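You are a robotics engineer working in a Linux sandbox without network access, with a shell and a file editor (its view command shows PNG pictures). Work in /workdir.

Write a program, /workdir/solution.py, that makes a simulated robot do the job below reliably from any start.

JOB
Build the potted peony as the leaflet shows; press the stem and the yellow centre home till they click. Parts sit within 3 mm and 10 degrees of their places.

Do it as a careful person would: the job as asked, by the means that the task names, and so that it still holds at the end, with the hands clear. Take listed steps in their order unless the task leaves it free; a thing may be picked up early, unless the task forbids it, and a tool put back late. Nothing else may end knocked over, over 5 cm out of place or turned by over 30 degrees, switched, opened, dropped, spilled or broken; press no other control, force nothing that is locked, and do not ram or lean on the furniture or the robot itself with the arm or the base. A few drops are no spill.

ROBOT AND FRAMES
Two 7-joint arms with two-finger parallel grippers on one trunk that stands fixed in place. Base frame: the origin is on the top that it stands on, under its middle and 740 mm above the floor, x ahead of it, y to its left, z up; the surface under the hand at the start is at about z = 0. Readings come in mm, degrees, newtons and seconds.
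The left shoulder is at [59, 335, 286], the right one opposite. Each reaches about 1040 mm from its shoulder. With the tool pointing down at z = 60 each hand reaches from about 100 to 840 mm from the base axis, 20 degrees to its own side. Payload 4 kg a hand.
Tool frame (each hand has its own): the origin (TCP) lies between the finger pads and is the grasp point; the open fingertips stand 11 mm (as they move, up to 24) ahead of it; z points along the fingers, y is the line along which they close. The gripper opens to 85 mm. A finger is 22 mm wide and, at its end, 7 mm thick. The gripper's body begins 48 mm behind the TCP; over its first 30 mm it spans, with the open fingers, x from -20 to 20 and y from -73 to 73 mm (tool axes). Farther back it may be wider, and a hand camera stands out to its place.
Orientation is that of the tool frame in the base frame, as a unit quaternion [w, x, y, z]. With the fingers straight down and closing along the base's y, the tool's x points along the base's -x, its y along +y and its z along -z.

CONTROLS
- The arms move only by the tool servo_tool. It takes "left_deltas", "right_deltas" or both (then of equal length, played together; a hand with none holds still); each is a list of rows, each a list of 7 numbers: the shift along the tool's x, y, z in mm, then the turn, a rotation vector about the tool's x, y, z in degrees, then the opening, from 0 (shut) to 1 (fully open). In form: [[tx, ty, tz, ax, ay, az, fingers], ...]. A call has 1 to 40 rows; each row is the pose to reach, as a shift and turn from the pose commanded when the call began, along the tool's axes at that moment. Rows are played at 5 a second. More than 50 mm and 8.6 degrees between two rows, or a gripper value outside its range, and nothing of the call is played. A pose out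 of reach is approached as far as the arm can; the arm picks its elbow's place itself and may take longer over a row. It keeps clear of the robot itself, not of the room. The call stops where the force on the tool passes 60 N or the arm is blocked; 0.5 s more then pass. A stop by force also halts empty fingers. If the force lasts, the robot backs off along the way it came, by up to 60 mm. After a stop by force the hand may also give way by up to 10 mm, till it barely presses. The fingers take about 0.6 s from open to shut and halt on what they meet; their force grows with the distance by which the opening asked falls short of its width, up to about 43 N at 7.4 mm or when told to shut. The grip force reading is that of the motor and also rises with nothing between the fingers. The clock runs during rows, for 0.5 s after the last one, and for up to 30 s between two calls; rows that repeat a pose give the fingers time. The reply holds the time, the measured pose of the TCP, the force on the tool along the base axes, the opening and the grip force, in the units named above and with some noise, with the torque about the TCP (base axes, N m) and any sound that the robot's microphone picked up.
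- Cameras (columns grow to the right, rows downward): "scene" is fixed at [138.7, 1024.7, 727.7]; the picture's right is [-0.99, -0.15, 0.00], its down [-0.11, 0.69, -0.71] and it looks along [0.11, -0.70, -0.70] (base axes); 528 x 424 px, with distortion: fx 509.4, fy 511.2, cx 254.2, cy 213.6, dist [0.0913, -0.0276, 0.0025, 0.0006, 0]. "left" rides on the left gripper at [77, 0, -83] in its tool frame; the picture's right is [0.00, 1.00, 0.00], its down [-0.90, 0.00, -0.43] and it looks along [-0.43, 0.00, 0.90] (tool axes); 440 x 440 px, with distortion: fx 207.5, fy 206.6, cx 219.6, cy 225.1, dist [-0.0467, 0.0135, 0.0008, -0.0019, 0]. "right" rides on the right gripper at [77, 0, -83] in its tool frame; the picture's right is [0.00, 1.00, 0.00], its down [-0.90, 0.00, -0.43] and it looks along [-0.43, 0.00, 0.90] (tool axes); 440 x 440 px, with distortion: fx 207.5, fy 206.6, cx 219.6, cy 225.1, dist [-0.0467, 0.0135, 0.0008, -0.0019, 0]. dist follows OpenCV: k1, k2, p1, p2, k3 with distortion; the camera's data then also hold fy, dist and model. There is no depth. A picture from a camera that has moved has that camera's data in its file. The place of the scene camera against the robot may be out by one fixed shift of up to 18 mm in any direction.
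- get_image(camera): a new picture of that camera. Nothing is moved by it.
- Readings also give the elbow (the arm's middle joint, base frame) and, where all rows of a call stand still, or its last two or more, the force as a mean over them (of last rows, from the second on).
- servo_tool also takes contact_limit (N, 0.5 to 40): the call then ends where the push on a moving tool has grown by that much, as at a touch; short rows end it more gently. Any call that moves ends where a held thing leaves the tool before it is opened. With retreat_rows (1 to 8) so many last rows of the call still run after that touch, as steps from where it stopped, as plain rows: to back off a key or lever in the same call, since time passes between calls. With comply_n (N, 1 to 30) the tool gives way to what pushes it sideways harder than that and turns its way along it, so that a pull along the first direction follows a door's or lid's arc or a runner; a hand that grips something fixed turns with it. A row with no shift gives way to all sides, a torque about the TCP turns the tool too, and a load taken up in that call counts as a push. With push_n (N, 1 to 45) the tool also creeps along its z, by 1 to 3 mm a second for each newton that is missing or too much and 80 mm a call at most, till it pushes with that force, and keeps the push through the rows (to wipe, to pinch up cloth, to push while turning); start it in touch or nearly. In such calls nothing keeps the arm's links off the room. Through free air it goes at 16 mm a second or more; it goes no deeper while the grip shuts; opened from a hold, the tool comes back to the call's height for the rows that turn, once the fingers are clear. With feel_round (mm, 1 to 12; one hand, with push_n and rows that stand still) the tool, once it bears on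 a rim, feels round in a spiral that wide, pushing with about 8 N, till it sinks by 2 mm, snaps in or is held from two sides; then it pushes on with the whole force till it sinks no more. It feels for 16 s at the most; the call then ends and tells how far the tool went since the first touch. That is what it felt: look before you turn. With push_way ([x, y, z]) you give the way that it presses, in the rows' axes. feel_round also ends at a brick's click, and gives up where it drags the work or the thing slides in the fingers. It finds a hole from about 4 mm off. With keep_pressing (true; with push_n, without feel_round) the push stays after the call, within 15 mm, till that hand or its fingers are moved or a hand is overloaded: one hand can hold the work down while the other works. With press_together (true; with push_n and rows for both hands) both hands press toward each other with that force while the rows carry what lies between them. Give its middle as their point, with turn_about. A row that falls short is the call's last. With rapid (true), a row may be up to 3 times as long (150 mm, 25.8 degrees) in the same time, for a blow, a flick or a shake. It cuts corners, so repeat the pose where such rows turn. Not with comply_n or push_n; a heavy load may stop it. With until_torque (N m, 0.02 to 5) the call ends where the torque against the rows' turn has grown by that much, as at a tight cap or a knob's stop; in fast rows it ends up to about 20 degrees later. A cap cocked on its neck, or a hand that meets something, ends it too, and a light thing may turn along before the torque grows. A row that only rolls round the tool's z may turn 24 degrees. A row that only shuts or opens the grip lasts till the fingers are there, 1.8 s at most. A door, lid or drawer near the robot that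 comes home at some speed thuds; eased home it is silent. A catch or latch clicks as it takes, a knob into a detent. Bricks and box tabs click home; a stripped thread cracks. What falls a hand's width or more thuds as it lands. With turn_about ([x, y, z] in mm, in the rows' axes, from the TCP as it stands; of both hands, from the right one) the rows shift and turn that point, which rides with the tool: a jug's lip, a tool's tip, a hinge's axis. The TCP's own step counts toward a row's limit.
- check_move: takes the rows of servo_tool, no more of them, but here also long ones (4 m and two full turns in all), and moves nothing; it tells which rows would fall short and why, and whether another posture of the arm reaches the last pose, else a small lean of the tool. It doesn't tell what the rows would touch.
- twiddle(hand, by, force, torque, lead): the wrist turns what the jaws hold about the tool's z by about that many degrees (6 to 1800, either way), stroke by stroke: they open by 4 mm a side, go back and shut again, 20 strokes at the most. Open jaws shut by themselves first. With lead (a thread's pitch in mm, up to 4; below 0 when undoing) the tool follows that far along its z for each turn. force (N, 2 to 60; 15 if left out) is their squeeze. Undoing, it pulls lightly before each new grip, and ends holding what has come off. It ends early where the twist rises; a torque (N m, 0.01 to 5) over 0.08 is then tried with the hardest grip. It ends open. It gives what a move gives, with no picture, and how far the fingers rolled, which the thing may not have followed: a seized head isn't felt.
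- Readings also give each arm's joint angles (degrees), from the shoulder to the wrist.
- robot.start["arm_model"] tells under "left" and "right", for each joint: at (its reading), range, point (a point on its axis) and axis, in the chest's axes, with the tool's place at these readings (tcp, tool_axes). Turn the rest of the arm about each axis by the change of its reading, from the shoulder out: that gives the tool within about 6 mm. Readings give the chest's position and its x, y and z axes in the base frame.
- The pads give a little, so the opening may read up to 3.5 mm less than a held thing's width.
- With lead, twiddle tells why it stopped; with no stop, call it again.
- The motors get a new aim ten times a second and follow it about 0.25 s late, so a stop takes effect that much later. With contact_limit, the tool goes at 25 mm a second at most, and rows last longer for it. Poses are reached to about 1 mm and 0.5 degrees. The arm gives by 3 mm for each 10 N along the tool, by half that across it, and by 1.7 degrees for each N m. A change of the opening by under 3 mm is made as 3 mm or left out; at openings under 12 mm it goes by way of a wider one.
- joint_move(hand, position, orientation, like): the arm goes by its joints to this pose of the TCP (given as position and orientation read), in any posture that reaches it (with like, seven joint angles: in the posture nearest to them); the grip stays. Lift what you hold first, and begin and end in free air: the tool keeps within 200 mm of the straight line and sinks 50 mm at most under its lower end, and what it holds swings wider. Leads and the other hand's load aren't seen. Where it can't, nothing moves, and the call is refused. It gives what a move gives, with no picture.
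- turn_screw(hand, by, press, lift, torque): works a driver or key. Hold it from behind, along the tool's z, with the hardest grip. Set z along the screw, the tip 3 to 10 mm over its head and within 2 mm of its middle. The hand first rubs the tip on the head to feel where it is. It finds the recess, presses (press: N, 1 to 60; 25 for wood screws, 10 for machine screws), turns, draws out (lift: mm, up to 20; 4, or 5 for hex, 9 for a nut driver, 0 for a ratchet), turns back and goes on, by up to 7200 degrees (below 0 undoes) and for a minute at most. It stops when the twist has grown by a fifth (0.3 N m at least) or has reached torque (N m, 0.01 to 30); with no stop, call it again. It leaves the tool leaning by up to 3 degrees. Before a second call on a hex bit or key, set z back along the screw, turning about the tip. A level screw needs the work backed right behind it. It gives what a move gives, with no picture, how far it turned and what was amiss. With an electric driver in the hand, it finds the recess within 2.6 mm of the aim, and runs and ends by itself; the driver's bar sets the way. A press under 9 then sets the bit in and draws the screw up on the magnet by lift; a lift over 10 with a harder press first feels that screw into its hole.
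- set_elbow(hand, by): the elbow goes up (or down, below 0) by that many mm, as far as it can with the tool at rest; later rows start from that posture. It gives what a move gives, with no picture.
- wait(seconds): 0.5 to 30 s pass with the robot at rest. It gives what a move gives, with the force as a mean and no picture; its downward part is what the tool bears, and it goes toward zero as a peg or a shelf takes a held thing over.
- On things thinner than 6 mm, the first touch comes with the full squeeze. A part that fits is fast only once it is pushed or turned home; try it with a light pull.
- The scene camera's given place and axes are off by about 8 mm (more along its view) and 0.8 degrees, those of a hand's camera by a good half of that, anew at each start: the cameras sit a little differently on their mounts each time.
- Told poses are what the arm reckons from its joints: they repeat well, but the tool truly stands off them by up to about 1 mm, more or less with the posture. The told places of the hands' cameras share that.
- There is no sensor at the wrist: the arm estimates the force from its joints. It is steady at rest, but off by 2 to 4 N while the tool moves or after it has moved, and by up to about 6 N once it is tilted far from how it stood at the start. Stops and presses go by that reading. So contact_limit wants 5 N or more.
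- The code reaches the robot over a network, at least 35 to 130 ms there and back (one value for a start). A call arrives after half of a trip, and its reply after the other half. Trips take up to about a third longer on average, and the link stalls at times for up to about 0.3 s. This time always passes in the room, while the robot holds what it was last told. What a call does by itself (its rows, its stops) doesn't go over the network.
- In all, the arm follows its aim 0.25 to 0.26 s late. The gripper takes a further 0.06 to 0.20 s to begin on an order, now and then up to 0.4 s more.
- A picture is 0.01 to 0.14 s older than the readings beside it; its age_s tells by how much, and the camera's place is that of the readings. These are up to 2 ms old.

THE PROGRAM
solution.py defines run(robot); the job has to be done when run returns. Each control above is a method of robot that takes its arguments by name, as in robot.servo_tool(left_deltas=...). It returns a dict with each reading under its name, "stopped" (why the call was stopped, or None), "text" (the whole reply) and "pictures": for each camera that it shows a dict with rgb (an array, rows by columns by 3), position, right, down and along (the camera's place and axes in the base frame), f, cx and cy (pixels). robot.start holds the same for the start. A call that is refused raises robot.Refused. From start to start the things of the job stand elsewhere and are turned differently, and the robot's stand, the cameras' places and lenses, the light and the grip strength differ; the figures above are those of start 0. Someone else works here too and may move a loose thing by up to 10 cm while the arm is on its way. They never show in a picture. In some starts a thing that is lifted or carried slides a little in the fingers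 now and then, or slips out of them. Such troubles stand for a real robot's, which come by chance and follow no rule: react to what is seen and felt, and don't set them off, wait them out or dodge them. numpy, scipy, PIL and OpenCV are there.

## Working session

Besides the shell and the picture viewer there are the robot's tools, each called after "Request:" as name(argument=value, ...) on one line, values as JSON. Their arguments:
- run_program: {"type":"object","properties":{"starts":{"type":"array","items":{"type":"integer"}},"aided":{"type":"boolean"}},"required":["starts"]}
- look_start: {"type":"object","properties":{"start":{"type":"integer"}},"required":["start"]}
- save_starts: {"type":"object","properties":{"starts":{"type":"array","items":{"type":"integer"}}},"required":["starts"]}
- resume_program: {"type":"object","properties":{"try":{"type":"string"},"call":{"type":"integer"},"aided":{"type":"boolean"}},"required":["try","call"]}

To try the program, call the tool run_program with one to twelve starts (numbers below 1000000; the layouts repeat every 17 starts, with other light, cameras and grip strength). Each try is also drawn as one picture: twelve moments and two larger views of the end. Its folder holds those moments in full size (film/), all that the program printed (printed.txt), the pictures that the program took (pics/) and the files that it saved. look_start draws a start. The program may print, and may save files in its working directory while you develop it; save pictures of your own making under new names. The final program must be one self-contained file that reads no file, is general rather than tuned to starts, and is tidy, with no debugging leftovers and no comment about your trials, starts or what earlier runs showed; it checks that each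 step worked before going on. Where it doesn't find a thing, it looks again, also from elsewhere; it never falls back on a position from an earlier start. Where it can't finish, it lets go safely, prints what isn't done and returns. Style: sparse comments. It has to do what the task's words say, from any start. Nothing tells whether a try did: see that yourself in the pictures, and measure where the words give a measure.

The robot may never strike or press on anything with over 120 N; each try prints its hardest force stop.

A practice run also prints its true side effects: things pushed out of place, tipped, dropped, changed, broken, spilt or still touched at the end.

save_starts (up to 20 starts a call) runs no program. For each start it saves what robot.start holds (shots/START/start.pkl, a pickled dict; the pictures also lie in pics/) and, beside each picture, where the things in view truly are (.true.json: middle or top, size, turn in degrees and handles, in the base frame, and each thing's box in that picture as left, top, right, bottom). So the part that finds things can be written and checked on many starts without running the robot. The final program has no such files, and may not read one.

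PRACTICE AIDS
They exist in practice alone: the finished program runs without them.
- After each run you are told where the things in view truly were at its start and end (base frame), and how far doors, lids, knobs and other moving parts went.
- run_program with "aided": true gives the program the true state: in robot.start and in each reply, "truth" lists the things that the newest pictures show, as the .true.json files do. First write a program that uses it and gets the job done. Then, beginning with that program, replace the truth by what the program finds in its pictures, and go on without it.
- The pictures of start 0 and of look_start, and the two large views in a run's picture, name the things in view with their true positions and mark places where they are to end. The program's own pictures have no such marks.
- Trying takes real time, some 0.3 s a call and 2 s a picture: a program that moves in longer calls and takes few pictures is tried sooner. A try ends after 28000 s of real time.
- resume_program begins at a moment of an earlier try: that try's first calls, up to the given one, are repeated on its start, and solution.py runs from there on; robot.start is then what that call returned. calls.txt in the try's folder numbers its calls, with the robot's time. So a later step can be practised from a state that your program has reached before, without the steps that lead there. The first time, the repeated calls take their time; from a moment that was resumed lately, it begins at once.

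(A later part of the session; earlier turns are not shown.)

View /workdir/v/slips.png

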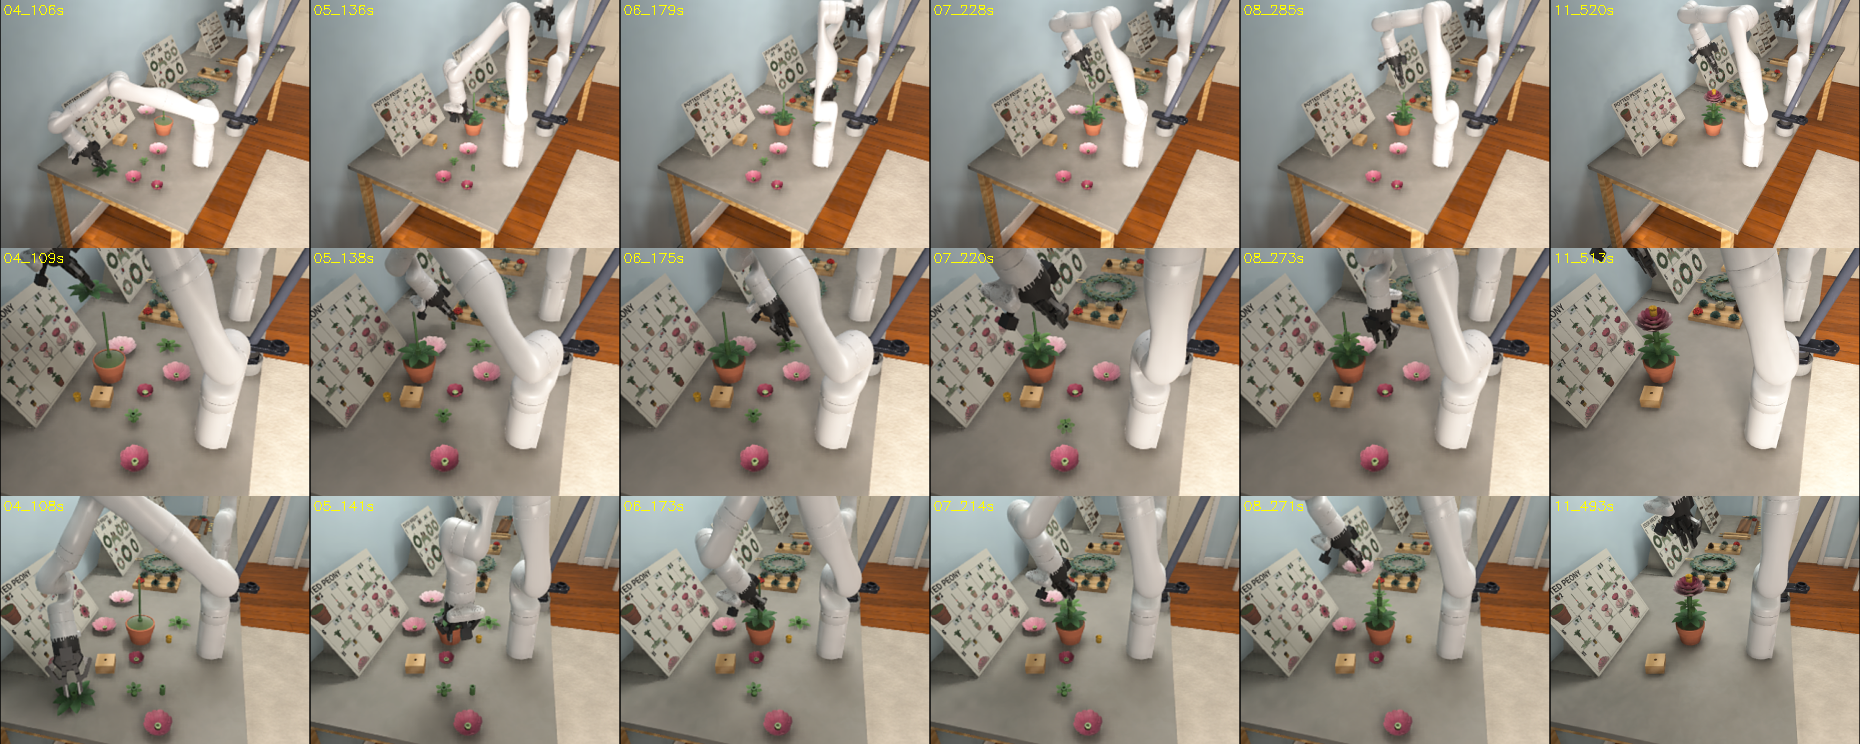

